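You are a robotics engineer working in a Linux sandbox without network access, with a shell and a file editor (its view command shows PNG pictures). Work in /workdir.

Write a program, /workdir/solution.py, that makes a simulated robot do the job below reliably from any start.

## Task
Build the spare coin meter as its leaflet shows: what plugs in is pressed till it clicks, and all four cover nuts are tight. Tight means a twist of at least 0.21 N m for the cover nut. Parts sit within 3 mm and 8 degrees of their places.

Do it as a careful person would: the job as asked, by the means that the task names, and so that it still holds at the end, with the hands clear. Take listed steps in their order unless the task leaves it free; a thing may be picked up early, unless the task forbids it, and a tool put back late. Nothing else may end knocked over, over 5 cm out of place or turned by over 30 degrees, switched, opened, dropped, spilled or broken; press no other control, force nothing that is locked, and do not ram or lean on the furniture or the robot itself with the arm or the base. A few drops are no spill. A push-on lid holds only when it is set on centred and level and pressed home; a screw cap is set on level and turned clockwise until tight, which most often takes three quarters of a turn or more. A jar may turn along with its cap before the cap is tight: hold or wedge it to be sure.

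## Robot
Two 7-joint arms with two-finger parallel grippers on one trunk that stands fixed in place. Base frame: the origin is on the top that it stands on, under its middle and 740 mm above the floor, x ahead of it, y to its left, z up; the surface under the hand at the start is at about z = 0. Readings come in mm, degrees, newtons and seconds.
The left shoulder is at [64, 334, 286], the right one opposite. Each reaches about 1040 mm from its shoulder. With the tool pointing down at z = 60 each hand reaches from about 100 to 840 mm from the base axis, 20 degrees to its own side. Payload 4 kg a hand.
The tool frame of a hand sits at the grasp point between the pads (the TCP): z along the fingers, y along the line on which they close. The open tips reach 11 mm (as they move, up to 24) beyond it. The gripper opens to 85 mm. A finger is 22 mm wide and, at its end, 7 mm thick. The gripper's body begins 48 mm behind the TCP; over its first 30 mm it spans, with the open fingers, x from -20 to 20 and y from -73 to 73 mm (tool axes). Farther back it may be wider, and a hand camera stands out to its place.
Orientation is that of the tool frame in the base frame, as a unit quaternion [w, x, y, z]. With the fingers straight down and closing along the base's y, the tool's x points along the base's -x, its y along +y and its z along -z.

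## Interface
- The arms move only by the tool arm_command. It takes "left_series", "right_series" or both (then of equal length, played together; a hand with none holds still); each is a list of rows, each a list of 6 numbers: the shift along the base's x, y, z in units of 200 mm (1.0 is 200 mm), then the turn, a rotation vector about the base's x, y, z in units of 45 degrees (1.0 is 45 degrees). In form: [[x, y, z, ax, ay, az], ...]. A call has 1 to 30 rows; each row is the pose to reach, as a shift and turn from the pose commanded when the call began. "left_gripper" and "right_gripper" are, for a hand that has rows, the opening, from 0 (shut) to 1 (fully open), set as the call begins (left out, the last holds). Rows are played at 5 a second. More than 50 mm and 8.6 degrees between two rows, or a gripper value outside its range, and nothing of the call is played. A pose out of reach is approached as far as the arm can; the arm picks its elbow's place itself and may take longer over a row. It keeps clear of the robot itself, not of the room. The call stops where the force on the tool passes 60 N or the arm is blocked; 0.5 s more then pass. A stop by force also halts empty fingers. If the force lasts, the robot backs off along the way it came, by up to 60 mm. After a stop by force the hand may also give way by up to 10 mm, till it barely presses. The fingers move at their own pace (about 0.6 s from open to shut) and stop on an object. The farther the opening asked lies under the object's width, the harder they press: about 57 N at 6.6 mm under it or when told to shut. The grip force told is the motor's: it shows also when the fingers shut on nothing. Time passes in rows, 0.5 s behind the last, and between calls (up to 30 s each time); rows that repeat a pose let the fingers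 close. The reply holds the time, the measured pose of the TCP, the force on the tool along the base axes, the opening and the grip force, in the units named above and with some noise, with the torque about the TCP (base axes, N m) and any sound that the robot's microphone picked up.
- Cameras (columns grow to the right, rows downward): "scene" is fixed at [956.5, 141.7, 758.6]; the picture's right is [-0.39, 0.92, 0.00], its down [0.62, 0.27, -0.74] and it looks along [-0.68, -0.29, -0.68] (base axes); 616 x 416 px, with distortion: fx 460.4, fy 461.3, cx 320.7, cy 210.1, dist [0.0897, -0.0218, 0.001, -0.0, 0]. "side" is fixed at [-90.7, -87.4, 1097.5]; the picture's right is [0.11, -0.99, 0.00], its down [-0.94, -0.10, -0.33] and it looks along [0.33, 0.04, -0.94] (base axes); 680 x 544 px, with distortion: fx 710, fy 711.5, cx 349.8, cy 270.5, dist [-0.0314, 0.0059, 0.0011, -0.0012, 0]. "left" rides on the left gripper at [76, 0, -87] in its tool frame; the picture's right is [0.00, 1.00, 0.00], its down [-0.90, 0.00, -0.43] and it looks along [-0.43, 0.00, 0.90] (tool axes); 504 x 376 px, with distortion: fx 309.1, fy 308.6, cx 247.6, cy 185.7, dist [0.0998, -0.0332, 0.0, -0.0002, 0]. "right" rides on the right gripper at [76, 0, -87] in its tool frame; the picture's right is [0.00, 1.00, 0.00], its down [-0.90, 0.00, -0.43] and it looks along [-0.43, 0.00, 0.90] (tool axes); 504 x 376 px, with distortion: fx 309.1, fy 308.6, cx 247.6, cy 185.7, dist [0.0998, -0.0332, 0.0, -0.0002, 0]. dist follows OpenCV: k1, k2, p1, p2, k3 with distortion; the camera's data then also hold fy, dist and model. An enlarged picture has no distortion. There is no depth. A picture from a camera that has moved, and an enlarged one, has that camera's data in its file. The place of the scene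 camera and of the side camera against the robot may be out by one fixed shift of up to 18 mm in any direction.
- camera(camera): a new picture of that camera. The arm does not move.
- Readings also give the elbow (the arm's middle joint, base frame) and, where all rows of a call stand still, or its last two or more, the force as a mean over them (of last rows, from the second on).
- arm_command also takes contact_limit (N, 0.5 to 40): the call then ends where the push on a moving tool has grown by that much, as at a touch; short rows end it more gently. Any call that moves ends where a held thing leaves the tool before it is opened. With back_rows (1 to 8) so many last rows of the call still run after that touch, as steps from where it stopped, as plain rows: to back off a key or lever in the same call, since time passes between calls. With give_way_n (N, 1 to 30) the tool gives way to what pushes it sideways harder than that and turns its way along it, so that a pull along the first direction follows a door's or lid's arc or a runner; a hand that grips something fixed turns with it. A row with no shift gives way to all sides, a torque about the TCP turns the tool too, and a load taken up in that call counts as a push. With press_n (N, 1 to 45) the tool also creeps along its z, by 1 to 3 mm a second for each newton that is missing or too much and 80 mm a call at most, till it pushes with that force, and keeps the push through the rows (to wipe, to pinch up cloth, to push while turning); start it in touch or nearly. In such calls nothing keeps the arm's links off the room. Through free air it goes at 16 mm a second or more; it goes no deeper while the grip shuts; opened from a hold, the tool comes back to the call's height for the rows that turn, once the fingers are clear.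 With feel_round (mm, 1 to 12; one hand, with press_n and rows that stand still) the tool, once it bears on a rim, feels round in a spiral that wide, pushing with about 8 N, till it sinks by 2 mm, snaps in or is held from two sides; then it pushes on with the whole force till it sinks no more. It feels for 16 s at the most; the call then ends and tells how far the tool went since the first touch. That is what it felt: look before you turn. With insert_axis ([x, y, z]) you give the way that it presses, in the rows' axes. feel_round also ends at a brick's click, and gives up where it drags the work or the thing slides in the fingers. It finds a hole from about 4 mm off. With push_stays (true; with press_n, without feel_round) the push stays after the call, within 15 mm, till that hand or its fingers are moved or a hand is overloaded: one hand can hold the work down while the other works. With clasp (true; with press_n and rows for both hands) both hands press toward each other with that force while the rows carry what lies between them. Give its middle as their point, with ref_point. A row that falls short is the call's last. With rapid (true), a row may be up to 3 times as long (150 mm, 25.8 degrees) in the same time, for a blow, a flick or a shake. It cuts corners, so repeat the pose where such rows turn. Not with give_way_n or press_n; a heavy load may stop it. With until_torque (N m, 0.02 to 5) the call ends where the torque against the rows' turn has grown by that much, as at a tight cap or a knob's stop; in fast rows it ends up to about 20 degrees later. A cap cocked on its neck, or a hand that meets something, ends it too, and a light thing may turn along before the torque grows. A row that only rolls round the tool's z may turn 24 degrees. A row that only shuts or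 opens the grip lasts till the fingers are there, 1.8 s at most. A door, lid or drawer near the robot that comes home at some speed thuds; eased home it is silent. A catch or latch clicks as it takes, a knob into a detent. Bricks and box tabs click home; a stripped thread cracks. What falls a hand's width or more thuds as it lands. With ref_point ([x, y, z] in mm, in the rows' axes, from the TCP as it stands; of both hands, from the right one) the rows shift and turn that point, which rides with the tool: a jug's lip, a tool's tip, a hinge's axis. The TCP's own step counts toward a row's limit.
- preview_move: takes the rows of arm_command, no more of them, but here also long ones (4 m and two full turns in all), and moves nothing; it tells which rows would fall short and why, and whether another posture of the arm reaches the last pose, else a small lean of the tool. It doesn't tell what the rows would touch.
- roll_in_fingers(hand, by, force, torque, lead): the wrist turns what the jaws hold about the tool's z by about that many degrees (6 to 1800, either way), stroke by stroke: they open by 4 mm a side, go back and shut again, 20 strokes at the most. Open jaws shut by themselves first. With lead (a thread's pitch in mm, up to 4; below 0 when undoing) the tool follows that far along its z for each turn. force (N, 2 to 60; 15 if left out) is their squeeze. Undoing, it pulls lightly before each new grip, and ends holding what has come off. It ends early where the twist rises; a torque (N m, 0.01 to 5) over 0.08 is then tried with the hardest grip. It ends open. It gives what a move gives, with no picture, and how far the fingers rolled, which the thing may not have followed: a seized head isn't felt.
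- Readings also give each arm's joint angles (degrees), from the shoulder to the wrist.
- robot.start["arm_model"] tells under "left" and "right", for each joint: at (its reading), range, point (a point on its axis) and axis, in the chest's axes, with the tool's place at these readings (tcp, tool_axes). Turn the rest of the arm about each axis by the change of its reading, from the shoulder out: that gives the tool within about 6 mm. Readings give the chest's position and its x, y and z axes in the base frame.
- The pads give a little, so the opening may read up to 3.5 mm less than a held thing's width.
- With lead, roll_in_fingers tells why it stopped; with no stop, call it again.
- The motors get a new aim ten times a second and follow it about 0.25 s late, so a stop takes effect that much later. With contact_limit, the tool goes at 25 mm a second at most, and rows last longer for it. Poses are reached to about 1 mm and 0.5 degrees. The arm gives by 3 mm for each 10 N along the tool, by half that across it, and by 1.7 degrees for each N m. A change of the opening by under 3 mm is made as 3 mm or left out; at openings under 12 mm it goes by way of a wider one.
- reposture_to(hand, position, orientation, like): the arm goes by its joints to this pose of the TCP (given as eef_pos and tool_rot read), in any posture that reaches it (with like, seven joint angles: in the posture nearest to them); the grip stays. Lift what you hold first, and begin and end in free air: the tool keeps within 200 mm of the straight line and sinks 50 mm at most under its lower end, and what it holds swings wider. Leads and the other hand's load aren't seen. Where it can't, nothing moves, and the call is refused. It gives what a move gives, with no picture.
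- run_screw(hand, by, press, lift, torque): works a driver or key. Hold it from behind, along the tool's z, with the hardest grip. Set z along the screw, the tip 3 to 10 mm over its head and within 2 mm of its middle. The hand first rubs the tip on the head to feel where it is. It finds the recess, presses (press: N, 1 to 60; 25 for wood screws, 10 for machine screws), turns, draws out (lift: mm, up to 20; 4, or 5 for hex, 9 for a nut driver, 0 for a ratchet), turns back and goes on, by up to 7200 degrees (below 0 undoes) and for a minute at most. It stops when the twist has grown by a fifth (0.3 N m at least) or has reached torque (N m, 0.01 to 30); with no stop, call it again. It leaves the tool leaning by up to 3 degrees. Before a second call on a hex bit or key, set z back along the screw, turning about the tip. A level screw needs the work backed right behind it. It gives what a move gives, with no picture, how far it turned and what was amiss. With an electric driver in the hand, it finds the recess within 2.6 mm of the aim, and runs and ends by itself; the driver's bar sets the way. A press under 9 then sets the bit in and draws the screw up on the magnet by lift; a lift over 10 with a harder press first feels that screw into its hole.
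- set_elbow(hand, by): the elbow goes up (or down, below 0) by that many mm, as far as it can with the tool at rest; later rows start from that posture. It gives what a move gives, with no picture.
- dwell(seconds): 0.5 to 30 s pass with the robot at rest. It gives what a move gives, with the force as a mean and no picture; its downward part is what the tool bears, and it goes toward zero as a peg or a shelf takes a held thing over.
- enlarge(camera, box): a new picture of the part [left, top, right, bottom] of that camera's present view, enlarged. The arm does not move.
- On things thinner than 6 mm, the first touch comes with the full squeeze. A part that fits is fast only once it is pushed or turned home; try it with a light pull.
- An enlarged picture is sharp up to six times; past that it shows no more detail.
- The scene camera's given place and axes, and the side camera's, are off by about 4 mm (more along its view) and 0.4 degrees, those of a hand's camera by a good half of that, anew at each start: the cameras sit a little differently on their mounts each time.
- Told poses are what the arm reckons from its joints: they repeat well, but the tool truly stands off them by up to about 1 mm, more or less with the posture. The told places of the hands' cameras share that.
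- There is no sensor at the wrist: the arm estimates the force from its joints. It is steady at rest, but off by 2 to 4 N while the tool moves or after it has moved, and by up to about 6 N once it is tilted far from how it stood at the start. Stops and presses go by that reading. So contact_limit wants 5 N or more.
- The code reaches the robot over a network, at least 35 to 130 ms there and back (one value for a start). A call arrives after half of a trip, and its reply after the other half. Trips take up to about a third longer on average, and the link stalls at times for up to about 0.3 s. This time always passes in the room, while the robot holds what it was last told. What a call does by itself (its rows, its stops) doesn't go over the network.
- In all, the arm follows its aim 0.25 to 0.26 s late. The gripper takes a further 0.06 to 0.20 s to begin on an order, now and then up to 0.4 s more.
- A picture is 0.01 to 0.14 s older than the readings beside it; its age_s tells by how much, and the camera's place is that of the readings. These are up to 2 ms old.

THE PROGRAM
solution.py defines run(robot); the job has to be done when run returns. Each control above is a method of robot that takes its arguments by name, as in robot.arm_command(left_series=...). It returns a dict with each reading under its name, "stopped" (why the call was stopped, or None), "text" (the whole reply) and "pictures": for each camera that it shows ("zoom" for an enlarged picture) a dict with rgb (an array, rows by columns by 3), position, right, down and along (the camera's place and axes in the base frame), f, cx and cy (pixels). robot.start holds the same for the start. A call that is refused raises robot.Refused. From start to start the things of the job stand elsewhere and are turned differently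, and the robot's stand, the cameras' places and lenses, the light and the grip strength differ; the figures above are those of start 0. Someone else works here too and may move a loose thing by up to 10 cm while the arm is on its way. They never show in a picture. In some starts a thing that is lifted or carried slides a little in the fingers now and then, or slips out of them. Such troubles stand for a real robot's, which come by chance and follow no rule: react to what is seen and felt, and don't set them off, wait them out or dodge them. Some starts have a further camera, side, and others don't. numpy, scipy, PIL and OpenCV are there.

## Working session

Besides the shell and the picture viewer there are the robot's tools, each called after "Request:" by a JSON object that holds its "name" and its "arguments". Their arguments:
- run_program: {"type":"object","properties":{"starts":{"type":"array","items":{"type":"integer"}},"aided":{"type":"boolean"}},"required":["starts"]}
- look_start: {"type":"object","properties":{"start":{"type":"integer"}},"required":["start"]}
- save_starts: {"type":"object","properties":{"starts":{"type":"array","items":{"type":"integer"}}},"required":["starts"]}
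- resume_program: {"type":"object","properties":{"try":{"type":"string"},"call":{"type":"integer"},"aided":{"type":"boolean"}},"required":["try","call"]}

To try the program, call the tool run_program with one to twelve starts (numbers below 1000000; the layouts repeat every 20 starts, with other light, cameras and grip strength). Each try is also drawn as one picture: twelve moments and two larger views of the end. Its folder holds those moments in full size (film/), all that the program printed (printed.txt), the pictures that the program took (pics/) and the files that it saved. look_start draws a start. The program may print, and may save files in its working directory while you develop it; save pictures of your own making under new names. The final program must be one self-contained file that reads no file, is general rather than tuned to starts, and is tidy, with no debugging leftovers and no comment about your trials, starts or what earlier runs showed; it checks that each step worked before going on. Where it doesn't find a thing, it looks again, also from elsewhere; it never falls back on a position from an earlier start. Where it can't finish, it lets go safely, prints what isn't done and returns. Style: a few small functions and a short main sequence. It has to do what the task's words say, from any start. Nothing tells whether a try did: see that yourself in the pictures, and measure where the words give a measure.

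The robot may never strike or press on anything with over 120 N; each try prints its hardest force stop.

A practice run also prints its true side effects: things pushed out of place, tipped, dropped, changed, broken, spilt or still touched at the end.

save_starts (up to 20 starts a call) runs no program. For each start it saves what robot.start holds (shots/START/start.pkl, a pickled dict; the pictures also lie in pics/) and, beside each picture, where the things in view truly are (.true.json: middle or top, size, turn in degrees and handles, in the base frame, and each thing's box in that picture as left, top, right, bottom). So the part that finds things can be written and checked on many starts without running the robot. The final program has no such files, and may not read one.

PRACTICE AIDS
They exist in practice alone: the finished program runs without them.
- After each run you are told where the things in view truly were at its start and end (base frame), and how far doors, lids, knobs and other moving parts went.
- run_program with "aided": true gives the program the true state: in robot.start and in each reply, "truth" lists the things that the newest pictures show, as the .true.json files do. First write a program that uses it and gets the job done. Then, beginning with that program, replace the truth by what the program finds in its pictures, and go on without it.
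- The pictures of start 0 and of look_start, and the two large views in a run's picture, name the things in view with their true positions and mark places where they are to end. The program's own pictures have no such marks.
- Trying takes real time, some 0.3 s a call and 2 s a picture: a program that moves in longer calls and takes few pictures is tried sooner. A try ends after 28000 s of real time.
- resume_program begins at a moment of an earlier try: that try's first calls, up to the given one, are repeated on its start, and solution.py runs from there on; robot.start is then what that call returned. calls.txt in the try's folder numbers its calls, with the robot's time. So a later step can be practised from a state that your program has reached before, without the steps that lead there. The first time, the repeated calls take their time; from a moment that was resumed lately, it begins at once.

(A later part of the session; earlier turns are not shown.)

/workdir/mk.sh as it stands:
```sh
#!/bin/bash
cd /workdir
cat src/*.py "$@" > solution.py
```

View /workdir/runs/036_start4/film.png

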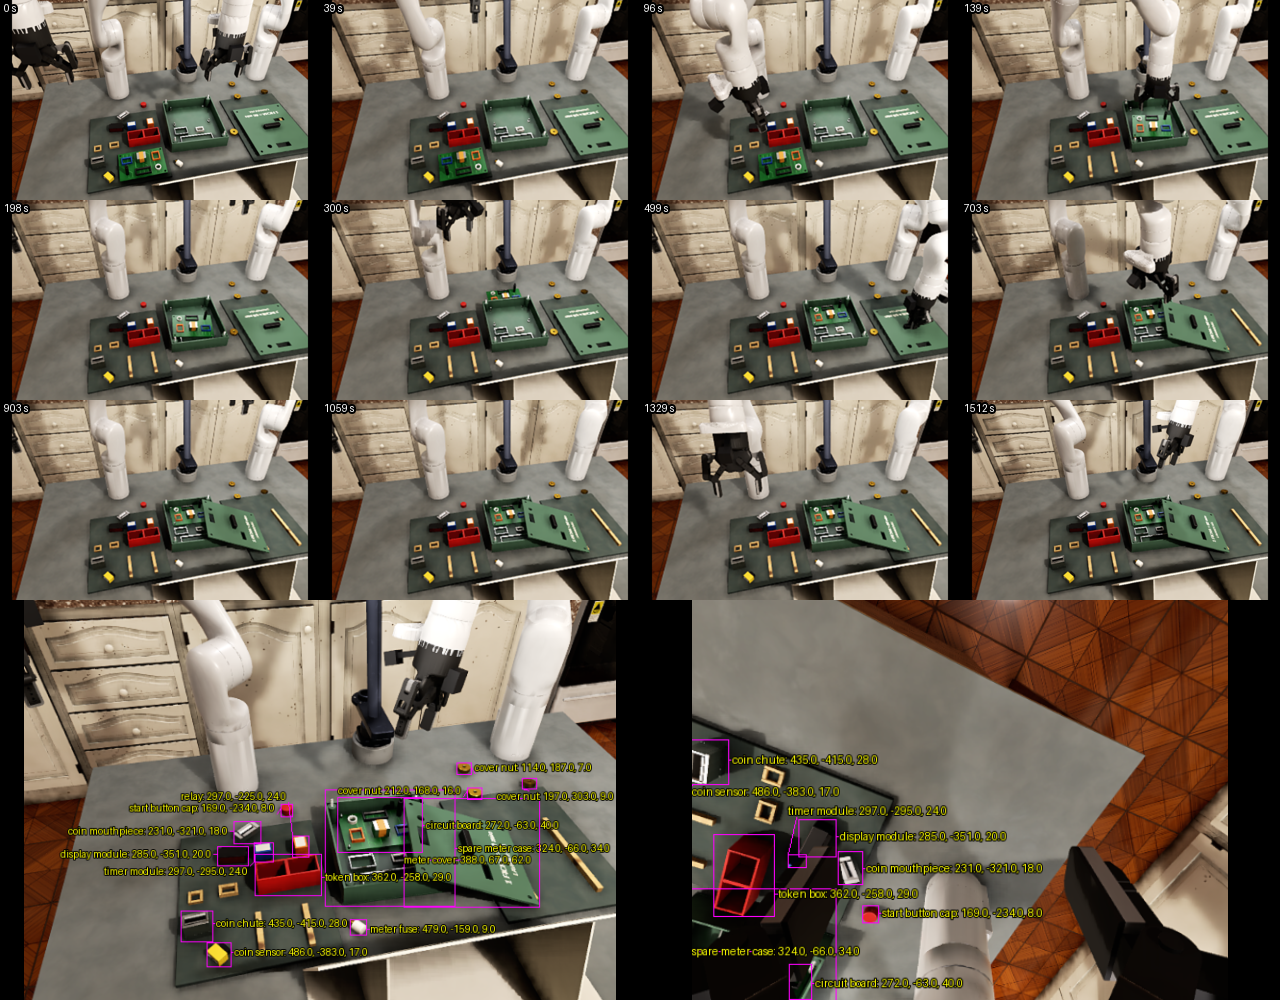

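```bash
cd /workdir && ./mk.sh && wc -l src/*.py solution.py && cat src/60_world.py
```

```text
    89 src/10_geometry.py
   202 src/20_shapes.py
   100 src/30_parts.py
   295 src/40_vision.py
   293 src/50_arm.py
   158 src/60_world.py
   152 src/70_plan.py
   215 src/80_work.py
  1504 solution.py
  3008 total


# ---------------------------------------------------------------- what is where

LEVEL = (1e5, 1e5, 0, 0, 0, 300)                # the stiffness of a fit for what stands flat on the table
BENCH = {"left mat": (0, 260), "right mat": (0, -270), "leaflet": (168, 0)}                  # roughly, against each other
LARGE = {"case": (0, 49), "cover": (21, 3), "board": (17, 5), "token box": (9, 40)}          # usual height of the foot, and of the face over it
SWEEP = ((65, 250, -3), (25, 280, 3), (5, 420, 22), (-25, 430, 22), (-50, 400, 15), (-35, 250, -3), (-85, 250, -3))


class Thing:
    """A thing on the table. While it is not found, its pose is the last one known, if any."""

    def __init__(self, kind, pose=None):
        self.kind, self.shape, self.pose = kind, SHAPES[kind], pose
        self.found, self.seen_by = pose is not None, None

    def note(self, pose, arm=None):
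        self.pose, self.found, self.seen_by = pose, True, arm

    @property
    def body(self):
        return self.shape.moved(self.pose)

    @property
    def middle(self):
        return carry(self.pose, self.shape.middle)


def footprints(things, margin):
    """Where these things are, seen from above."""
    return Relief(solid(thing.body for thing in things), margin).under(PLAN) > 0


class World:
    def __init__(self, robot):
        self.arms = [Arm(robot, name, Relief(Shape(), 0, 265)) for name in ("right", "left")]
        self.meter, self.bench, self.parts = Thing("case"), [], [Thing(step.kind) for step in STEPS]
        self.hopes = collections.defaultdict(lambda: np.ones(PLAN.shape[:2]))       # lower where it has looked before
        self.random, self.troubles = np.random.default_rng(0), 0                    # troubles in the present step

    @property
    def things(self):
        return [self.meter, *self.parts]

    def others(self, *but):
        return ROBOT + solid(thing.body for thing in (*self.bench, *self.things) if thing.found and thing not in but)

    def within(self, points, ahead, aside):
        """Which points are at most so far behind the leaflet's foot and beside its middle."""
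        x, y, _ = np.moveaxis(carry(inverse(self.bench[-1].pose), points), -1, 0)
        return (x < ahead) & (np.abs(y) < aside)

    def arm_near(self, point):
        return self.arms[int(point[1] > self.meter.pose[1, 3])]

    def make_way(self, arm):
        for other in self.arms:
            if other is not arm:
                other.park()

    def sweep(self, arm):
        """Views of all the table round this arm."""
        self.make_way(arm)
        if not arm.offsets:
            arm.calibrate()
        for bearing, radius, lean in SWEEP:
            camera = shift(*arm.shoulder[:2]) @ turn(Z, bearing * arm.side) @ shift(radius, 0, 430) @ turn(Y, -lean)
            arm.travel(camera @ DOWN @ shift(-76, 0, 86), OPEN)
            yield arm.picture()

    def close_up(self, arm, target, size, others):
        self.make_way(arm)
        views = []
        for T in arm.viewpoints(target, size, others, self.random.integers(30)):
            with contextlib.suppress(OutOfReach):
                arm.travel(T, OPEN)
                views.append(arm.picture(target, size))
        return views

    def find_large(self, thing, views):
        """Looks for a large thing as it usually lies, and for one that got lost also at a slant round its last place."""
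        foot, face = LARGE[thing.kind]
        shape, others, found = thing.shape, self.others(), []
        turns = [turn(Z, yaw) for yaw in range(0, 360 if thing.kind in ONE_WAY else 180, 3)]
        starts = search(shape, turns, np.array([330, 40, foot]), (240, 500, 0), [from_above(views, foot + face)[0]], 3, 3)
        if thing.pose is not None and foot > 0:
            for place in np.append(thing.middle[:2], 30) + lattice((70, 70, 0), 70):
                starts += search(shape, tumbles(thing.kind), place, (36, 36, 32), best_views(views, shape, at(thing.pose, place), 3), 4, 1)
        for T in starts:
            best = best_views(views, shape, T, 4)
            T = capture(shape, T, best, others, (7, 7, 7 * (foot > 0)), 1.7)
            found.append(fit(shape, T, best, others, (4, 3, 2, 1.2), np.multiply(LEVEL, foot == 0)))
        thing.note(max(found, key=lambda f: f.share * f.count / (f.count + 100)).pose)

    def find_bench(self, views):
        mats = union(SHAPES[kind].moved(shift(*place)) for kind, place in BENCH.items() if "mat" in kind)
        bench, = search(mats, [turn(Z, yaw) for yaw in range(-10, 11)], np.array([330, 40, 0]), (150, 250, 0), [from_above(views, 9)[0]], 4, 1)
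        others = self.others()
        for kind, place in BENCH.items():
            shape, T = SHAPES[kind], bench @ shift(*place)
            best = best_views(views, shape, T, 5)
            self.bench.append(Thing(kind, fit(shape, capture(shape, T, best, others, (20, 20, 0), 2), best, others, (4, 3, 2), LEVEL).pose))
        for arm in self.arms:
            arm.room = Relief(self.others(), 15, CEILING)

    def identify(self, parts, place, least_share):
        """Looks closely at a place. Tells whether one of these parts lies there."""
        arm, others = self.arm_near(place), self.others()
        views = self.close_up(arm, place, 100, others)
        if len(views) > 1:
            fits = {kind: locate(kind, place, views, others) for kind in {part.kind for part in parts}}
            part = max(parts, key=lambda part: fits[part.kind].share)
            if fits[part.kind].share > least_share:
                part.note(fits[part.kind].pose, arm)
        return any(part.found for part in parts)

    def find_small(self, views):
        """Looks closely at the places whose colour is most like that of the small parts that are missing."""
        relief = Relief(self.others(), 0)
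        plan, shown = from_above(views, 10, ROBOT + self.bench[-1].body, relief)
        ground, table = relief.under(PLAN), shown & self.within(PLAN, 140, 560) & (PLAN[..., 0] > -50)
        usual = 1 - 0.65 * footprints((thing for thing in self.things if thing.kind in LARGE), 3)
        for kinds, size, looks in clues(plan.rgb, shown, ground, self.within(PLAN, 0, 400) & (PLAN[..., 0] > 50)):
            hope, misses = self.hopes[kinds], 0
            while misses < 7 and (wanted := [part for part in self.parts if part.kind in kinds and not part.found]):
                spots = looks * table * ~footprints((part for part in self.parts if part.found and part.kind not in LARGE), 6)
                likely = np.max([usual if part.pose is None else 0.2 + np.exp(-(length((PLAN - part.middle)[..., :2]) / 140) ** 2)
                                 for part in wanted], 0)
                peak = np.unravel_index(np.argmax((blur(spots, size) - blur(spots, 3 * size)) * likely * hope), hope.shape)
                hit = self.identify(wanted, PLAN[peak] + Z * max(16, ground[peak] + 4), 0.37 + 0.05 * hope[peak])
                hope[length(PLAN - PLAN[peak]) < 18] *= 0.7 if hit else 0.3
                misses += not hit

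    def survey(self):
        """Looks over the whole table for all that is not found."""
        views = [view for arm in self.arms for view in self.sweep(arm)]
        self.bench = []
        for thing in self.things:
            if thing.kind in LARGE and not thing.found:
                self.find_large(thing, views)
        self.find_bench(views)
        self.find_small(views)

    def examine(self, thing, arm):
        """Measures from close by, with this arm's camera, how a thing lies."""
        others = self.others(thing)
        views = self.close_up(arm, thing.middle, max(100, thing.shape.span + 10), others)
        if len(views) < 2:
            raise OutOfReach(f"the {arm.name} arm cannot look at the {thing.kind}")
        if thing.kind in LARGE:
            found = relocate(thing.shape, thing.pose, views, others, np.multiply(LEVEL, 0.1 * (thing is self.meter)))
        else:
            found = locate(thing.kind, thing.middle, views, others, [thing.pose])
        if found.share < (0.27 if thing is self.meter else 0.34):
            thing.found = False
            raise Trouble(f"the {thing.kind} is not where it was")
        thing.note(found.pose, arm)
```

```bash
cd /workdir && cat src/40_vision.py
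```

```text
# ---------------------------------------------------------------- seeing

class View:
    """An undistorted picture, its camera's pose, and what of the hand stands in front of it."""

    def __init__(self, picture, pose, blind=Shape(), tool=None):
        self.pose, self.blind, self.tool = pose, blind, tool
        self.f, self.centre = picture["f"], np.array([picture["cx"], picture["cy"]])
        self.rgb = picture["rgb"]
        self.size = np.array(self.rgb.shape[1::-1])

    def from_tool(self):
        """The same view, in the frame of the tool that took it."""
        view = copy.copy(self)
        view.pose, view.blind = inverse(self.tool) @ self.pose, self.blind.moved(inverse(self.tool))
        return view

    def slopes(self):
        fine, broad = (cv2.GaussianBlur(self.rgb.astype(np.float32), (0, 0), blur) for blur in (0.9, 5))
        return [cv2.Sobel(fine, -1, *order, scale=1 / 8) / (broad + 25) for order in ((1, 0), (0, 1))]

    @property
    def eye(self):
        return self.pose[:3, 3]

    def project(self, points):
        """Pixels of the points, and the pixels per mm there."""
        p = (points - self.eye) @ self.pose[:3, :3]
        scale = self.f / np.maximum(p[..., 2], 1)
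        return p[..., :2] * scale[..., None] + self.centre, scale

    def sees(self, points, others):
        pixels = self.project(points)[0]
        seen = ((pixels > 3) & (pixels < self.size - 4)).all(1)
        if seen.any():
            seen[seen] = ~(self.blind + others).hides(points[seen], self.eye)
        return seen

    def in_sight(self, pixels, z, others):
        """At which of these pixels nothing hides the level z."""
        rays = ((pixels - self.centre) / self.f) @ self.pose[:3, :2].T + self.pose[:3, 2]
        points = self.eye + rays * (z - self.eye[2]) / rays[..., 2:]
        return ~(self.blind + others).hides(points.reshape(-1, 3), self.eye).reshape(points.shape[:-1])

    def uncovered(self, shape):
        """The mask of the pixels that neither the hand nor this shape takes up."""
        mask = np.ones(self.size[::-1], np.uint8)
        for corners in self.project((self.blind + shape).corners())[0]:
            cv2.fillConvexPoly(mask, cv2.convexHull(np.rint(corners).astype(np.int32)), 0)
        return cv2.erode(mask, disc(3))

    def match(self, points, tangents, reach):
        """For each point of an edge: the picture's edge nearby, as a direction, a distance along it and a weight."""
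        pixels, scale = self.project(points)
        along = unit(self.project(points + tangents)[0] - pixels)
        across = along[:, ::-1] * (1, -1)
        span = int(reach * scale.mean() + 2.5)
        steps = np.arange(-span, span + 1)
        grid = (pixels[:, None] + steps[:, None] * across[:, None]).astype(np.float32)
        gx, gy = (cv2.remap(g, grid, None, cv2.INTER_LINEAR) for g in self.slopes)
        crossing, running = (np.linalg.norm(gx * d[:, :1, None] + gy * d[:, 1:, None], axis=2) for d in (across, along))
        before, here, after = crossing[:, :-2], crossing[:, 1:-1], crossing[:, 2:]
        strength = np.maximum(here - 2.5 * running[:, 1:-1], 0) * (here >= before) * (here > after)
        offset = (steps[1:-1] + 0.5 * (after - before) / np.maximum(2 * here - before - after, 1e-6) * (strength > 0))
        offset = offset / scale[:, None]
        weight = strength ** 2 / (strength ** 2 + 0.015 ** 2)
        best = np.argmax(weight * strength ** 0.15 * np.exp(-2 * (offset / (reach + 1 / scale.mean())) ** 2), 1)
        rows = np.arange(len(points))
        direction = unit(np.cross(tangents, points - self.eye))
        direction *= np.sign(((direction @ self.pose[:3, :2]) * across).sum(1, keepdims=True))
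        return direction, offset[rows, best], weight[rows, best]

    def ways(self, points, tangents):
        """Which of 12 directions the edges take in the picture."""
        return np.rint(heading(self.project(points + tangents)[0] - self.project(points)[0]) / 15).astype(int) % 12

    def edge_maps(self, pixel):
        """How clearly an edge runs through each place, for 12 directions, in pixels of the given size."""
        gx, gy = self.slopes
        xx, xy, yy = ((a * b).sum(2) for a, b in ((gx, gx), (gx, gy), (gy, gy)))
        maps = []
        for a in np.radians(np.arange(12) * 15):
            running = xx * np.cos(a) ** 2 + xy * np.sin(2 * a) + yy * np.sin(a) ** 2
            strength = np.maximum(np.sqrt(np.abs(xx + yy - running)) - 2.5 * np.sqrt(np.abs(running)), 0)
            clear = cv2.blur((strength ** 2 / (strength ** 2 + 0.015 ** 2)).astype(np.float32), (2, 2))
            clear = cv2.GaussianBlur(cv2.dilate(clear, disc(pixel / 2)), (0, 0), 0.3 * pixel)
            maps.append(cv2.resize(clear, None, fx=1 / pixel, fy=1 / pixel, interpolation=cv2.INTER_AREA))
        return np.array(maps)


PLAN = np.stack(np.meshgrid(np.arange(-90, 690, 1.5), np.arange(690, -600, -1.5), [0]), -1)[:, :, 0]


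def from_above(views, z, covering=ROBOT, ground=None):
    """One view from straight above, put together as if everything lay at the height z (over the ground), and where it shows anything."""
    points = PLAN + Z * (z + ground.under(PLAN)[..., None] if ground else z)
    layers = []
    for view in views:
        pixels = view.project(points)[0].astype(np.float32)
        shown = cv2.remap(view.uncovered(covering), pixels, None, cv2.INTER_NEAREST) > 0
        if ground:
            rays = view.eye - points[shown]
            shown[shown] = np.all([ground.gaps(points[shown] + rays * rise / rays[:, 2:]) > 0 for rise in (8, 16, 26, 38)], 0)
        layers.append(np.where(shown[..., None], cv2.remap(view.rgb, pixels, None, cv2.INTER_LINEAR), np.int16(999)))
    layers = np.sort(layers, 0)
    count = (layers[..., :1] < 999).sum(0, keepdims=True)
    median = sum(np.take_along_axis(layers, k, 0)[0] for k in (np.maximum(count - 1, 0) // 2, count // 2)) / 2
    picture = dict(rgb=np.minimum(median, 255).astype(np.uint8), f=1e7 / 1.5, cx=0, cy=0)
    return View(picture, shift(*PLAN[0, 0] + 1e7 * Z) @ turn(X, 180)), count[0, ..., 0] > 0


def visible_edges(shape, T, view, others):
    """The shape cut down to the edges that this view can show."""
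    placed = shape.moved(T)
    points, tangents, keep = placed.outline(view.eye)
    keep[keep] = view.sees(points, placed + others) & (angle(tangents, points - view.eye) % 165 > 15)
    return Shape(edges=shape.edges[keep], kinds=shape.kinds[keep])


def edge_equations(edges, T, view, reach):
    """Weighted equations for the small move of the shape (turn about its origin, shift) that the view asks for."""
    points, tangents, _ = edges.moved(T).outline(view.eye)
    if len(points) == 0:
        return np.zeros((0, 6)), np.zeros(0), np.zeros(0)
    direction, offset, weight = view.match(points, tangents, reach)
    tolerance = max(0.4 * reach, 0.8 / view.project(T[:3, 3])[1])
    weight = weight / (1 + (offset / tolerance) ** 4)
    return np.hstack([np.cross(points - T[:3, 3], direction) * np.pi / 180, direction]), offset, weight


def nudge(T, step):
    return at(turn(step[:3]) @ T, T[:3, 3] + step[3:])


Fit = collections.namedtuple("Fit", "pose share count")


def fit(shape, T, views, others, reaches, stiffness=(0,) * 6):
    """Moves the shape onto the edges in the views. Gives its pose, the share of its edges found, and their number."""
    moved, stiffness = np.zeros(6), np.diag(stiffness)
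    for reach in reaches:
        seen = [visible_edges(shape, T, view, others) for view in views]
        for _ in range(3):
            J, offset, weight = map(np.concatenate, zip(*(edge_equations(e, T, v, reach) for e, v in zip(seen, views))))
            step = np.linalg.solve((J.T * weight) @ J + stiffness + 0.2 * np.eye(6), J.T @ (weight * offset) - stiffness @ moved)
            T, moved = nudge(T, step), moved + step
    return Fit(T, weight.sum() / (len(weight) + 10), len(weight))


def lattice(span, cell):
    return np.stack(np.meshgrid(*(np.arange(-(s // cell), s // cell + 1) * cell for s in span)), -1).reshape(-1, 3)


def capture(shape, T, views, others, span, cell):
    """Shifts the shape, within the span, to where most of its edges lie on edges of the views."""
    moves, score = lattice(span, cell), 0
    for view in views:
        points, tangents, _ = visible_edges(shape, T, view, others).moved(T).outline(view.eye)
        if len(points):
            every, pixel = 1 + len(points) // 300, cell * view.project(points)[1].mean()
            maps = view.edge_maps(pixel)
            u, v = np.clip((view.project(points[::every] + moves[:, None])[0] + 0.5) / pixel, 0, np.array(maps.shape[:0:-1]) - 1).astype(int).T
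            score = score + every * maps[view.ways(points, tangents)[::every, None], v, u].sum(0)
    return shift(*moves[np.argmax(score - 1e-3 * np.linalg.norm(moves, axis=1))]) @ T


def refit(shape, T, views, others, span, cell, reaches, stiffness):
    """The fit from where the shape is taken to be, unless one from farther off within the span is clearly better."""
    near, far = (fit(shape, start, views, others, reaches, stiffness) for start in (T, capture(shape, T, views, others, span, cell)))
    return far if far.share > near.share + 0.05 else near


def sphere(count):
    """Directions spread evenly over a sphere."""
    z = 1 - (2 * np.arange(count) + 1) / count
    a = np.arange(count) * np.pi * (3 - 5 ** 0.5)
    return np.stack([np.sqrt(1 - z * z) * np.cos(a), np.sqrt(1 - z * z) * np.sin(a), z], 1)


SIGHTS = np.vstack([Z, sphere(250)])


@functools.cache
def aspect(shape, sight):
    """Some points and tangents of the edges that show from far off in one of the SIGHTS."""
    eye = shape.middle + 2000 * SIGHTS[sight]
    points, tangents, _ = shape.outline(eye)
    shown = ~shape.hides(points, eye) & (angle(tangents, SIGHTS[sight]) % 165 > 15)
    every = 1 + len(shape.edges) // 400
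    return points[shown][::every], tangents[shown][::every]


def search(shape, turns, foot, span, views, cell, count, others=Shape()):
    """The likeliest poses of the shape with one of these orientations, standing within the span of that place."""
    moves, tables, middle = lattice(span, cell), [], foot + shape.middle[2] * Z
    for view in views:
        centre, scale = view.project(middle)
        lookup = np.rint((view.project(middle + moves)[0] - centre) / (scale * cell)).astype(int)
        u, v = np.abs(lookup).max(0)
        maps = 100 * view.edge_maps(scale * cell) - 45
        maps *= view.in_sight((np.dstack(np.indices(maps.shape[1:])[::-1]) + 0.5) * scale * cell, middle[2], others)
        maps = np.pad(maps, ((0, 0), (v, v), (u, u))).astype(np.int16)
        windows = np.lib.stride_tricks.sliding_window_view(maps, (2 * v + 1, 2 * u + 1), (1, 2))
        tables.append((view, scale * cell, windows, (lookup + (u, v)) @ (1, 2 * u + 1)))
    found = []
    for R in turns:
        T, score = shape.standing(R, foot), 0
        for view, pixel, windows, lookup in tables:
            points, tangents = aspect(shape, np.argmax(SIGHTS @ ((view.eye - middle) @ R[:3, :3])))
            points, tangents = carry(T, points), carry(R, tangents)
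            u, v = np.clip((view.project(points)[0] + 0.5) / pixel, 0, np.array(windows.shape[2:0:-1]) - 1).astype(int).T
            score = score + windows[view.ways(points, tangents), v, u].sum(0, dtype=np.int16).ravel()[lookup].astype(int)
        found.append((score.max(), shift(*moves[score.argmax()]) @ T))
    best = []
    for _, T in sorted(found, key=lambda pair: -pair[0]):
        if all(distance > 6 or degrees > 25 for distance, degrees in (mismatch(T, other) for other in best)):
            best.append(T)
        if len(best) == count:
            break
    return best


@functools.cache
def tumbles(kind):
    """The orientations in which a part may lie, bar those that look the same."""
    if kind in ONE_WAY:
        ups = [(up, 360, 5) for up in (Z, *sphere(400)[:45])]
    elif kind in ROUND:
        ups = [(Z, 1, 1), (-Z, 1, 1), *((turn(Y, tilt)[:3, 2], 360, 12) for tilt in range(15, 180, 15))]
    else:
        ups = [(Z, 180, 4), (-Z, 180, 4), (X, 360, 6), (Y, 360, 6), *((up, 360, 12) for up in sphere(110) if up[0] > 0)]
    return [turn(Z, yaw) @ swing(up + 1e-6, Z) for up, whole, step in ups for yaw in range(0, whole, step)]


def merit(found):
    """How well a fit is borne out; a part seldom lies upside down."""
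    return (found.share - 0.3 - 0.03 * (found.pose[2, 2] < -0.5)) * found.count


def lies_on(body, others, relief):
    """Tells whether a body rests on the table or on other things, neither over them nor sunk into them."""
    points = body.edges[:, 0]
    return relief.gaps(body.middle) > -2 and relief.gap(points) < 9 and np.minimum(others.distance(points), points[:, 2]).min() > -6.5


def locate(kind, place, views, others, guesses=()):
    """The best fit of a small part that lies somehow on top of whatever is near this place."""
    shape, body, relief = SHAPES[kind], shift(*HOLDS[kind][0]), Relief(others, 0)
    ground = np.minimum(relief.under(place + lattice((20, 20, 0), 2)), CEILING)
    starts, best = list(guesses), Fit(np.eye(4), 0, 1e6)
    for z in np.arange(ground.min() + 2, ground.max() + 8, 16):
        starts += search(shape, tumbles(kind), np.append(place[:2], z), (22, 22, 8), views, 2, 6, others)
    while True:
        fits = [fit(shape, capture(shape, T, views, others, (4, 4, 4), 1), views, others, (2, 1.2, 0.8)) for T in starts]
        found = max([best, *(f for f in fits if lies_on(shape.moved(f.pose), others, relief))], key=merit)
        if merit(found) < merit(best) + 5:
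            return best
        best, starts = found, [found.pose @ body @ turn(X, a) @ inverse(body) for a in (0, 90, 180, 270)]


def relocate(shape, pose, views, others, stiffness):
    """The best fit of a large thing that lies about at this pose, or has been pushed aside from it."""
    turns = [turn(Z, yaw) @ at(pose, 0) for yaw in range(-12, 13, 2)]
    foot = np.append(carry(pose, shape.middle)[:2], carry(pose, shape.edges[:, 0])[:, 2].min())
    starts = [capture(shape, T, views, others, (8, 8, 5), 1.2) for T in (pose, *search(shape, turns, foot, (60, 60, 0), views, 3, 1))]
    return max((fit(shape, T, views, others, (3, 2, 1.2, 0.8), stiffness) for T in starts), key=lambda found: found.share)


def best_views(views, shape, T, count):
    points = carry(T, shape.edges[::10, 0])
    return sorted(views, key=lambda view: angle(view.eye - T[:3, 3], Z) / 300 - view.sees(points, Shape()).mean())[:count]


def blur(picture, mm):
    return cv2.GaussianBlur(picture.astype(np.float32), (0, 0), mm / 1.5)


def clues(rgb, shown, ground, table):
    """For a view from above: the kinds of small parts that look alike, how large they show, and where something looks like them."""
    logs = np.log(rgb + np.float32(10))
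    red, green, blue = (logs - np.median(logs[table & shown & (ground == 0)], 0)).transpose(2, 0, 1)
    light, redness, warmth = (red + green + blue) / 3, red - green, (red + green) / 2 - blue
    plain = (np.abs(warmth) < 0.25) & (redness > -0.25)
    flat = cv2.morphologyEx(np.where(shown, ground, 99), cv2.MORPH_GRADIENT, disc(4)) < 10
    grain = blur(np.abs(blur(light, 1) - blur(light, 3)) * flat * plain, 3)
    contrast = light - blur(light * shown, 20) / (blur(shown, 20) + 1e-3)
    return [(("timer",), 8, warmth < -0.4),
            (("cap",), 8, (redness > 0.8) & (light > -0.9)),
            (("relay", "sensor", "nut"), 8, np.clip(warmth / 0.15 - 0.8, 0, 1) * (redness > -0.3 * warmth) * (redness < warmth)),
            (("display",), 8, np.clip(-light / 0.3 - 1.3, 0, 1) * np.clip((redness - warmth) / 0.05 + 0.2, 0, 1) * (grain < 0.08)),
            (("chute", "mouthpiece"), 11, np.clip(grain / 0.07 - 0.3, 0, 1)),
            (("fuse",), 6, plain * np.clip(contrast / 0.4 - 0.3, 0, 1) * np.clip(light / 0.3 + 0.3, 0, 1))]
```

```bash
cd /workdir && cat src/70_plan.py src/80_work.py
```

```text
# ---------------------------------------------------------------- how to take hold of a part, and where to bring it

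REGRIP = 6                                      # the cost of setting a part down on its way
STEEPEST = 62                                   # how far the tool may lean


@functools.cache
def grips(kind, awkward):
    """The proper ways to hold a part: poses of the tool in its frame, their widths, how poor each is, and how far off its middle."""
    shape, found, height = SHAPES[kind], [], SHAPES[kind].corners()[..., 2].max()
    depths, offsets = ((6, 3, 0, -3, -6), (0, -5, 5, -10, 10)) if awkward else ((6, 3, 0, -3), (0,))
    for axis, pitch, twist, depth, offset in itertools.product(HOLDS[kind][2], range(0, 360, 10), (0, 180), depths, offsets):
        middle, size = (Z * height / 2, (8, 8, height)) if axis == "z" else HOLDS[kind][:2]
        R = {"x": turn(Z, 90), "y": np.eye(4), "z": turn(X, 90)}[axis] @ DOWN @ turn(Y, pitch) @ turn(Z, twist)
        width = round(size["xyz".index(axis)])
        G = at(R, middle) @ shift(offset, 0, depth - tip_depth(width))
        x, _, z = carry(inverse(G), middle + lattice((1 - np.abs(R[:3, 1]).round()) * size / 2, 2)).T
        on_pad = (np.abs(x) < 10) & (z < tip_depth(width) - 2)
        hand = carry(G, np.vstack([finger_skin(width + 4), palm_skin(width)]))
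        if on_pad.sum() > min(15, 0.15 * len(on_pad)) and shape.distance(hand).min() > 1:
            found.append((G, width, (6 - depth + abs(offset)) / 6 + 2 * (axis == "z") + width / 60, offset))
    return tuple(map(np.array, zip(*found)))


def pinches(part):
    """Like grips, the rough ways to take a part as it lies: wherever it does not taper much between the pads."""
    points, found = carry(part.pose, part.shape.skin(min(part.shape.span / 30, 3))), []
    for yaw, roll, pitch in itertools.product(range(0, 180, 10), (0, -20, 20), (0, -20, 20, -40, 40)):
        T = at(turn(Z, yaw) @ DOWN @ turn(X, roll) @ turn(Y, pitch), part.middle)
        x, y, z = carry(inverse(T), points).T
        for offset, tip in itertools.product(range(-12, 13, 4), z.min() + np.arange(6, 34, 3)):
            inside = np.minimum(11 - np.abs(x - offset), tip - z)
            held, well_held = y[inside > 0], y[inside > 3]
            if len(well_held) and np.ptp(held) < min(np.ptp(well_held) + 4, 76):
                width = int(np.ptp(held)) + 1
                G = inverse(part.pose) @ T @ shift(offset, (held.min() + held.max()) / 2, tip - tip_depth(width))
                found += [(G @ turn(Z, a), width, 4 * (np.ptp(held) - np.ptp(well_held)) + abs(offset) / 4 + 30 / (tip - z.min())) for a in (0, 180)]
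    return tuple(map(np.array, zip(*found)))


def alike(kind, T):
    """The poses in which a part lies just as it does at T."""
    if kind in ROUND:
        return np.array([T @ turn(Z, heading(T[2, :3]) + a) for a in range(-90, 270, 15)])
    return np.array([T] if kind in ONE_WAY else [T, T @ turn(Z, 180)])


def free_spots(world, part, relief):
    """Flat places on the table with much room round them, rather near the part and in reach of both arms."""
    points = PLAN[::10, ::10][~footprints([world.meter], 0)[::10, ::10]]
    points = points[world.within(points, -40, 440) & (points[:, 0] > 100) & (length(np.abs(points) - (60, 330, 0)) > 220)]
    reach = part.shape.span / 2 + 2
    heights = relief.under(points[:, None] + lattice((reach, reach, 0), 4))
    room = cv2.distanceTransform(np.uint8(relief.heights < 12), cv2.DIST_L2, 5)[tuple(relief.cells(points).T[::-1])]
    worth = np.minimum(room, 100) - length(points - part.middle) / 10 - length(points - world.meter.middle) / 20
    worth -= 50 * (length(np.abs(points) - (60, -330, 0)) > 670)
    worth[(np.ptp(heights, axis=1) > 0.5) | (heights.max(1) > 12)] = -np.inf
    while worth.max() > -np.inf:
        k = worth.argmax()
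        yield points[k] + Z * heights[k].max()
        worth[length(points - points[k]) < 70] = -np.inf


def upright(poses):
    return poses[..., 2, 2] > 0.95


def rests(part):
    """The orientations in which a part can be set down: as it lies, upright, and on a side between the two."""
    turns = [np.eye(4)]
    if part.pose[2, 2] < 0.8 and part.kind not in LARGE:
        turns += [turn(X, 90)] + [turn(Y, -90)] * (part.kind in ("timer", "relay"))
    return [at(part.pose, 0), *(R for R in turns if angle(alike(part.kind, part.pose)[:, 2, :3], R[2, :3]).min() > 5)]


def stands(part, spots):
    """The pose that a part has, and all the poses in which it can be set down on these spots."""
    turns = [turn(Z, yaw) @ R for R in rests(part) for yaw in range(0, 360, 30)]
    return np.array([part.pose, *(part.shape.standing(R, spot) for spot in spots for R in turns)])


class Plan:
    """The cheapest way for a part to its seat: directly, or by way of the table, where it is taken anew.

    Where no proper grip fits, it is a rough plan that only brings the part out to a free place."""

    def __init__(self, world, part, step):
        others, part.pose = world.others(part), alike(part.kind, part.pose)[0]
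        self.part, self.arms, self.reliefs = part, world.arms, {margin: Relief(others, margin) for margin in (1, 2, 7)}
        self.seats, self.rough = shift(*step.seat) @ alike(part.kind, np.eye(4)), False
        spots = list(itertools.islice(free_spots(world, part, self.reliefs[2]), 10))
        if not (self.route(world.meter, spots, False) or self.route(world.meter, spots[:5], True)) and (choices := pinches(part)):
            self.rough, self.direct = True, False
            self.values[1:] = np.minimum(self.values[1:], 50) + angle(self.places[1:, 2, :3], part.pose[2, :3])
            self.choose(part.pose[None], *choices, True)

    def route(self, meter, spots, awkward):
        """Looks for a way with proper grips. An awkward one may hold the part off its middle, and leaves the fingers less room."""
        choices, widths, poor, offsets = grips(self.part.kind, awkward)
        self.places = stands(self.part, spots)
        onward = direct = self.costs(meter.pose @ self.seats, choices, widths, 8, True)[0].min(1) + np.where(offsets, np.inf, 0)
        staged = self.costs(self.places, choices, widths, STEEPEST, awkward)[0]
        for _ in range(3):
            self.values = REGRIP * (2 - upright(self.places)) + (staged + onward[:, None] + poor).min((0, 2))
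            self.values[0] += 100
            onward = np.minimum(direct, (staged + self.values[:, None]).min(1))
        chosen = self.choose(alike(self.part.kind, self.part.pose), choices, widths, onward + poor, awkward)
        self.direct = direct[chosen] < np.inf and (upright(self.pose) or self.part.kind in ONE_WAY)
        return self.cost < 100 and self.opening > self.width + 5

    def choose(self, poses, choices, widths, more, tight):
        """Settles on the arm and the grip with the least cost, given what more each will cost. Gives their numbers."""
        cost, openings = self.costs(poses, choices, widths, STEEPEST, tight)
        cost += more[..., None, :] + np.array([arm is not self.part.seen_by for arm in self.arms])[:, None, None]
        a, p, g = np.unravel_index(cost.argmin(), cost.shape)
        self.cost, self.arm, self.pose = cost[a, p, g], self.arms[a], poses[p]
        self.grip, self.width, self.opening = choices[g], widths[g], openings[p, g]
        return a, g

    def leeway(self, tools, width, tight):
        """For tool poses, how much wider the fingers have room to open: up to 24 mm, and 0 where the hand does not fit."""
        near, gap = (self.reliefs[1], -1) if tight else (self.reliefs[2], 0.5)
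        stroke = (max(width - 12, 0), width + 3) if self.rough else (width,)
        checks = [*((near, finger_skin(w), gap - 1.5 * tight, 0) for w in stroke), (self.reliefs[7], palm_skin(width + 12), 3 - 2 * tight, int(tight)),
                  (near, finger_skin(width + 3) - 25 * Z, gap, 3 * tight), *((near, finger_skin(width + e), gap, e) for e in (6, 12, 18, 24))]
        found = np.zeros(len(tools))
        for free in np.array_split(np.arange(len(tools)), 1 + len(tools) // 2000):
            for relief, skin, least, leeway in checks:
                free = free[relief.gap(skin @ tools[free, :3, :3].transpose(0, 2, 1) + tools[free, None, :3, 3]) > least]
                found[free] = leeway
        return found

    def costs(self, poses, choices, widths, steepest, tight):
        """For each arm, pose of the part and grip, the cost of holding it so; and how far to open the fingers there."""
        cost, openings = np.full((2, len(poses), len(choices)), np.inf), np.zeros((len(poses), len(choices)))
        leans = angle(poses[:, None, 2, :3], -choices[:, :3, 2])
        for width in set(widths):
            p, g = np.nonzero((leans < steepest) & (widths == width))
            tools = poses[p] @ choices[g]
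            leeway = self.leeway(tools, width, tight)
            ease = np.where(leeway > 0, 24 / (leeway + 1) + (leans[p, g] / 45) ** 2 + 4 * np.abs(tools[:, 2, 1]), np.inf)
            cost[:, p, g] = [ease + arm.strain(tools) for arm in self.arms]
            openings[p, g] = width + np.maximum(3 + leeway / 2, 4)
        return cost, openings

    def best(self, poses, values, steepest):
        """The best of these poses for the part as it is held now: its cost, its number, and how far to open the fingers there."""
        cost, openings = self.costs(poses, self.arm.grip[None], np.array([self.width]), steepest, True)
        cost = cost[self.arms.index(self.arm), :, 0] + values
        return cost.min(), cost.argmin(), openings[cost.argmin(), 0]


# ---------------------------------------------------------------- the work

ATTEMPTS = 24                                   # how often a part is picked up, or looked for, before giving up
HOVER = 12                                      # how high a part is held over where it would first touch


def confirm(world, arm, part):
    """Makes sure from just over a part that it lies as it should. Gives the small move that it shows."""
    views, others, points = [arm.picture(part.middle, part.shape.span + 40)], world.others(part), part.shape.edges[:, 0]
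    T = capture(part.shape, part.pose, views, others, (6, 6, 0), 1)
    found = fit(part.shape, T, views, others, (2, 1.2, 0.8), (30, 30, 5, 0, 0, 100))
    if found.count < 25:
        return np.eye(4)
    if found.share < 0.33 or length(carry(found.pose, points) - carry(part.pose, points)).max() > 4.5:
        raise Trouble(f"the {part.kind} does not lie as it should")
    return found.pose @ inverse(part.pose)


def check_hold(arm):
    """Measures whether the part has slid or swung in the fingers."""
    shape = arm.held.shape.moved(inverse(arm.grip))
    views = [arm.picture(carry(arm.tool, shape.middle), shape.span + 20).from_tool()]
    found = refit(shape, np.eye(4), views, Shape(), (0, 0, 12), 0.8, (1.5, 1, 0.7), (1e3, 20, 1e3, 50, 100, 10))
    arm.grip = arm.grip @ inverse(found.pose)


def pick(world, part, plan):
    arm, T = plan.arm, plan.pose @ plan.grip
    world.make_way(arm)
    arm.travel(T @ shift(z=-45), plan.opening, [T])
    T = confirm(world, arm, part) @ T
    arm.glide(T @ shift(z=-30), T)
    arm.move([arm.tool], 0)
    if not (2 if plan.rough else plan.width - 4.5) < arm.read("width") < plan.width + 4.5:
        arm.let_go(plan.opening)
        raise Trouble(f"the fingers did not close on the {part.kind}")
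    arm.held, arm.grip = part, plan.grip @ shift(*(inverse(T) @ arm.tool)[:3, 3] * (1, 0, 1))
    arm.rise(70)


def set_down(plan):
    """Stands the held part on the table, where it can best be taken anew."""
    arm, values = plan.arm, np.minimum(plan.values, 200)
    for _ in range(4):
        cost, k, opening = plan.best(plan.places, values, STEEPEST + 4)
        if arm.held and cost < np.inf:
            with contextlib.suppress(Trouble):
                arm.travel(shift(z=HOVER) @ plan.places[k] @ arm.grip, onward=[plan.places[k] @ arm.grip])
                break
            values[length(plan.places[:, :3, 3] - plan.places[k, :3, 3]) < 30] = np.inf
    if arm.held:
        for _ in range(12):
            arm.press(8, 6)
            if arm.read("contact_force")[2] > 5:
                break
        arm.let_go(opening)


def sight(world, arm, step, views):
    """Takes one more view of the seat, and corrects where the meter stands by the edges round the seat."""
    meter, radius = world.meter, SHAPES[step.kind].span / 2 + 30
    views.append(arm.picture(carry(meter.pose, np.array(step.seat)), 2 * radius))
    if arm.held:
        views[-1].blind += solid([arm.held.body])
    shape, others = meter.shape.detail(step.seat, radius), world.others(meter, arm.held)
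    found = refit(shape, meter.pose, views, others, (6, 6, 0), 1, (2, 1.2, 0.8), (1e4, 1e4, 1e3, 0, 0, 5))
    if found.count > 70:
        if found.share < 0.3 - 0.05 * world.troubles:            # after a trouble the meter has been measured anew
            raise Trouble(f"the seat of the {step.kind} is not where it was")
        meter.pose = found.pose


def sight_seat(world, arm, step, seat, grip, hover=HOVER):
    """Measures a seat from beside and from just over it, with the tool turned as it will be there."""
    views = []
    for back, height in ((60, 90), (0, step.entry + hover)):
        T = world.meter.pose @ seat @ grip
        arm.travel(shift(z=height) @ T @ shift(x=-back), onward=[T])
        sight(world, arm, step, views)


def press(arm, step, goal, feel):
    """Lines the held part up over its seat and presses it down. Gives how many mm it stays too high."""
    check_hold(arm)
    arm.settle(shift(z=step.entry + 4) @ goal @ arm.grip)
    arm.press(step.push, feel=feel)
    arm.ease()
    if "snap" not in arm.heard:
        check_hold(arm)
    return (arm.tool @ inverse(arm.grip) - goal)[2, 3]


def push_home(arm, part):
    """Presses on a part that stands in its socket with the shut fingers, harder and harder. Tells whether it clicked."""
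    top = np.append(part.middle[:2], part.body.corners()[..., 2].max())
    arm.move([arm.tool], 0)
    arm.settle(at(swing(arm.tool[:3, 2], -Z) @ arm.tool, top + Z * (tip_depth(0) + 5)))
    arm.press(10, 8)
    arm.press(45)
    for _ in range(8):
        if "snap" not in arm.heard and arm.read("contact_force")[2] < 54:
            arm.play([shift(z=-2) @ arm.tool])
    arm.ease()
    arm.rise(15)
    return "snap" in arm.heard


def tighten(arm):
    """Runs a nut down its stud. Tells whether it got tight; one that jams in its first turns is undone."""
    arm.held, turns = None, 0
    for _ in range(6):
        arm.take(arm.robot.roll_in_fingers(hand=arm.name, by=1800, torque=NUT_TORQUE, lead=NUT_PITCH))
        turns += arm.reply.get("fingers rolled", 0) / 360
        if "rose to the torque" in arm.reply["text"]:
            for _ in range(2 * (turns < 3)):
                arm.take(arm.robot.roll_in_fingers(hand=arm.name, by=-900, lead=-NUT_PITCH))
            return turns >= 3
    return False


def insert(world, arm, step, seat, opening):
    """Brings the held part home in its seat and lets go of it. Tells whether it is home."""
    if step.kind == "cover":
        arm.travel(shift(z=step.entry + HOVER) @ world.meter.pose @ seat @ arm.grip)
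    else:
        sight_seat(world, arm, step, seat, arm.grip)
    part, goal, arm.heard = arm.held, world.meter.pose @ seat, ""
    for feel in (0, 3):
        proud = press(arm, step, goal, feel)
        if "snap" in arm.heard or (-step.caught if step.clicks else -3) < proud < step.caught:
            break
        arm.rise(max(step.entry + HOVER - proud, HOVER))
    else:
        return False
    tight = step.kind == "nut" and tighten(arm)
    arm.let_go(opening)
    if step.kind == "nut":
        return tight
    if step.clicks:
        return "snap" in arm.heard or push_home(arm, part)
    part.pose = at(goal, np.append(part.pose[:2, 3], goal[2, 3]))
    confirm(world, arm, part)
    return True


def prepare(world, step):
    """Chooses the step's part and a plan for it, and has the arm that is to move it measure the part and the meter."""
    parts = [part for part in world.parts if part.kind == step.kind]
    if not all(thing.found for thing in (world.meter, *parts)):
        world.survey()
    if not all(part.found for part in parts):
        raise Trouble(f"the {step.kind} was not found")
    part = min(parts, key=lambda part: length(part.middle - world.meter.middle))
    arm = part.seen_by or world.arm_near(part.middle)
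    for _ in range(3):
        if part.seen_by is not arm:
            world.examine(part, arm)
        plan = Plan(world, part, step)
        arm = plan.arm
        if part.seen_by is arm or plan.cost == np.inf:
            break
    part.seen_by = None
    if plan.cost == np.inf:
        raise Trouble(f"there is no way to take hold of the {step.kind}")
    if world.meter.seen_by is not arm:
        world.examine(world.meter, arm)
    return part, plan


def handle(world, step):
    """Takes the step's part to its seat, or to a place on the way there. Tells whether it is home."""
    part, plan = prepare(world, step)
    arm = plan.arm
    if step.kind == "cover" and plan.direct:                    # in the hand it hides its seat
        sight_seat(world, arm, step, plan.seats[0], plan.grip, 3 * HOVER)
    try:
        pick(world, part, plan)
        cost, k, opening = plan.best(world.meter.pose @ plan.seats, 0, 12)
        if plan.direct and cost < np.inf:
            if not insert(world, arm, step, plan.seats[k], opening):
                raise Trouble(f"the {part.kind} did not go home")
            world.parts.remove(part)
            world.meter.shape += part.shape.moved(plan.seats[k])
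            return True
    finally:
        if arm.held:
            set_down(plan)


def carry_out(robot, world, step):
    """Tells whether the step could be done. Where it keeps failing, everything is looked for anew."""
    world.troubles = 0
    for _ in range(ATTEMPTS):
        try:
            if handle(world, step):
                return True
        except (Trouble, robot.Refused) as trouble:
            print(f"{step.kind}: {trouble}")
            world.troubles += 1
            world.meter.seen_by = None
            for thing in world.things:
                thing.found &= world.troubles % 5 > 0


def run(robot):
    world = World(robot)
    while world.parts and carry_out(robot, world, STEPS[-len(world.parts)]):
        pass
    for arm in world.arms:
        with contextlib.suppress(Trouble, robot.Refused):
            arm.park()
    if world.parts:
        print("Not done:", ", ".join(part.kind for part in world.parts))
```

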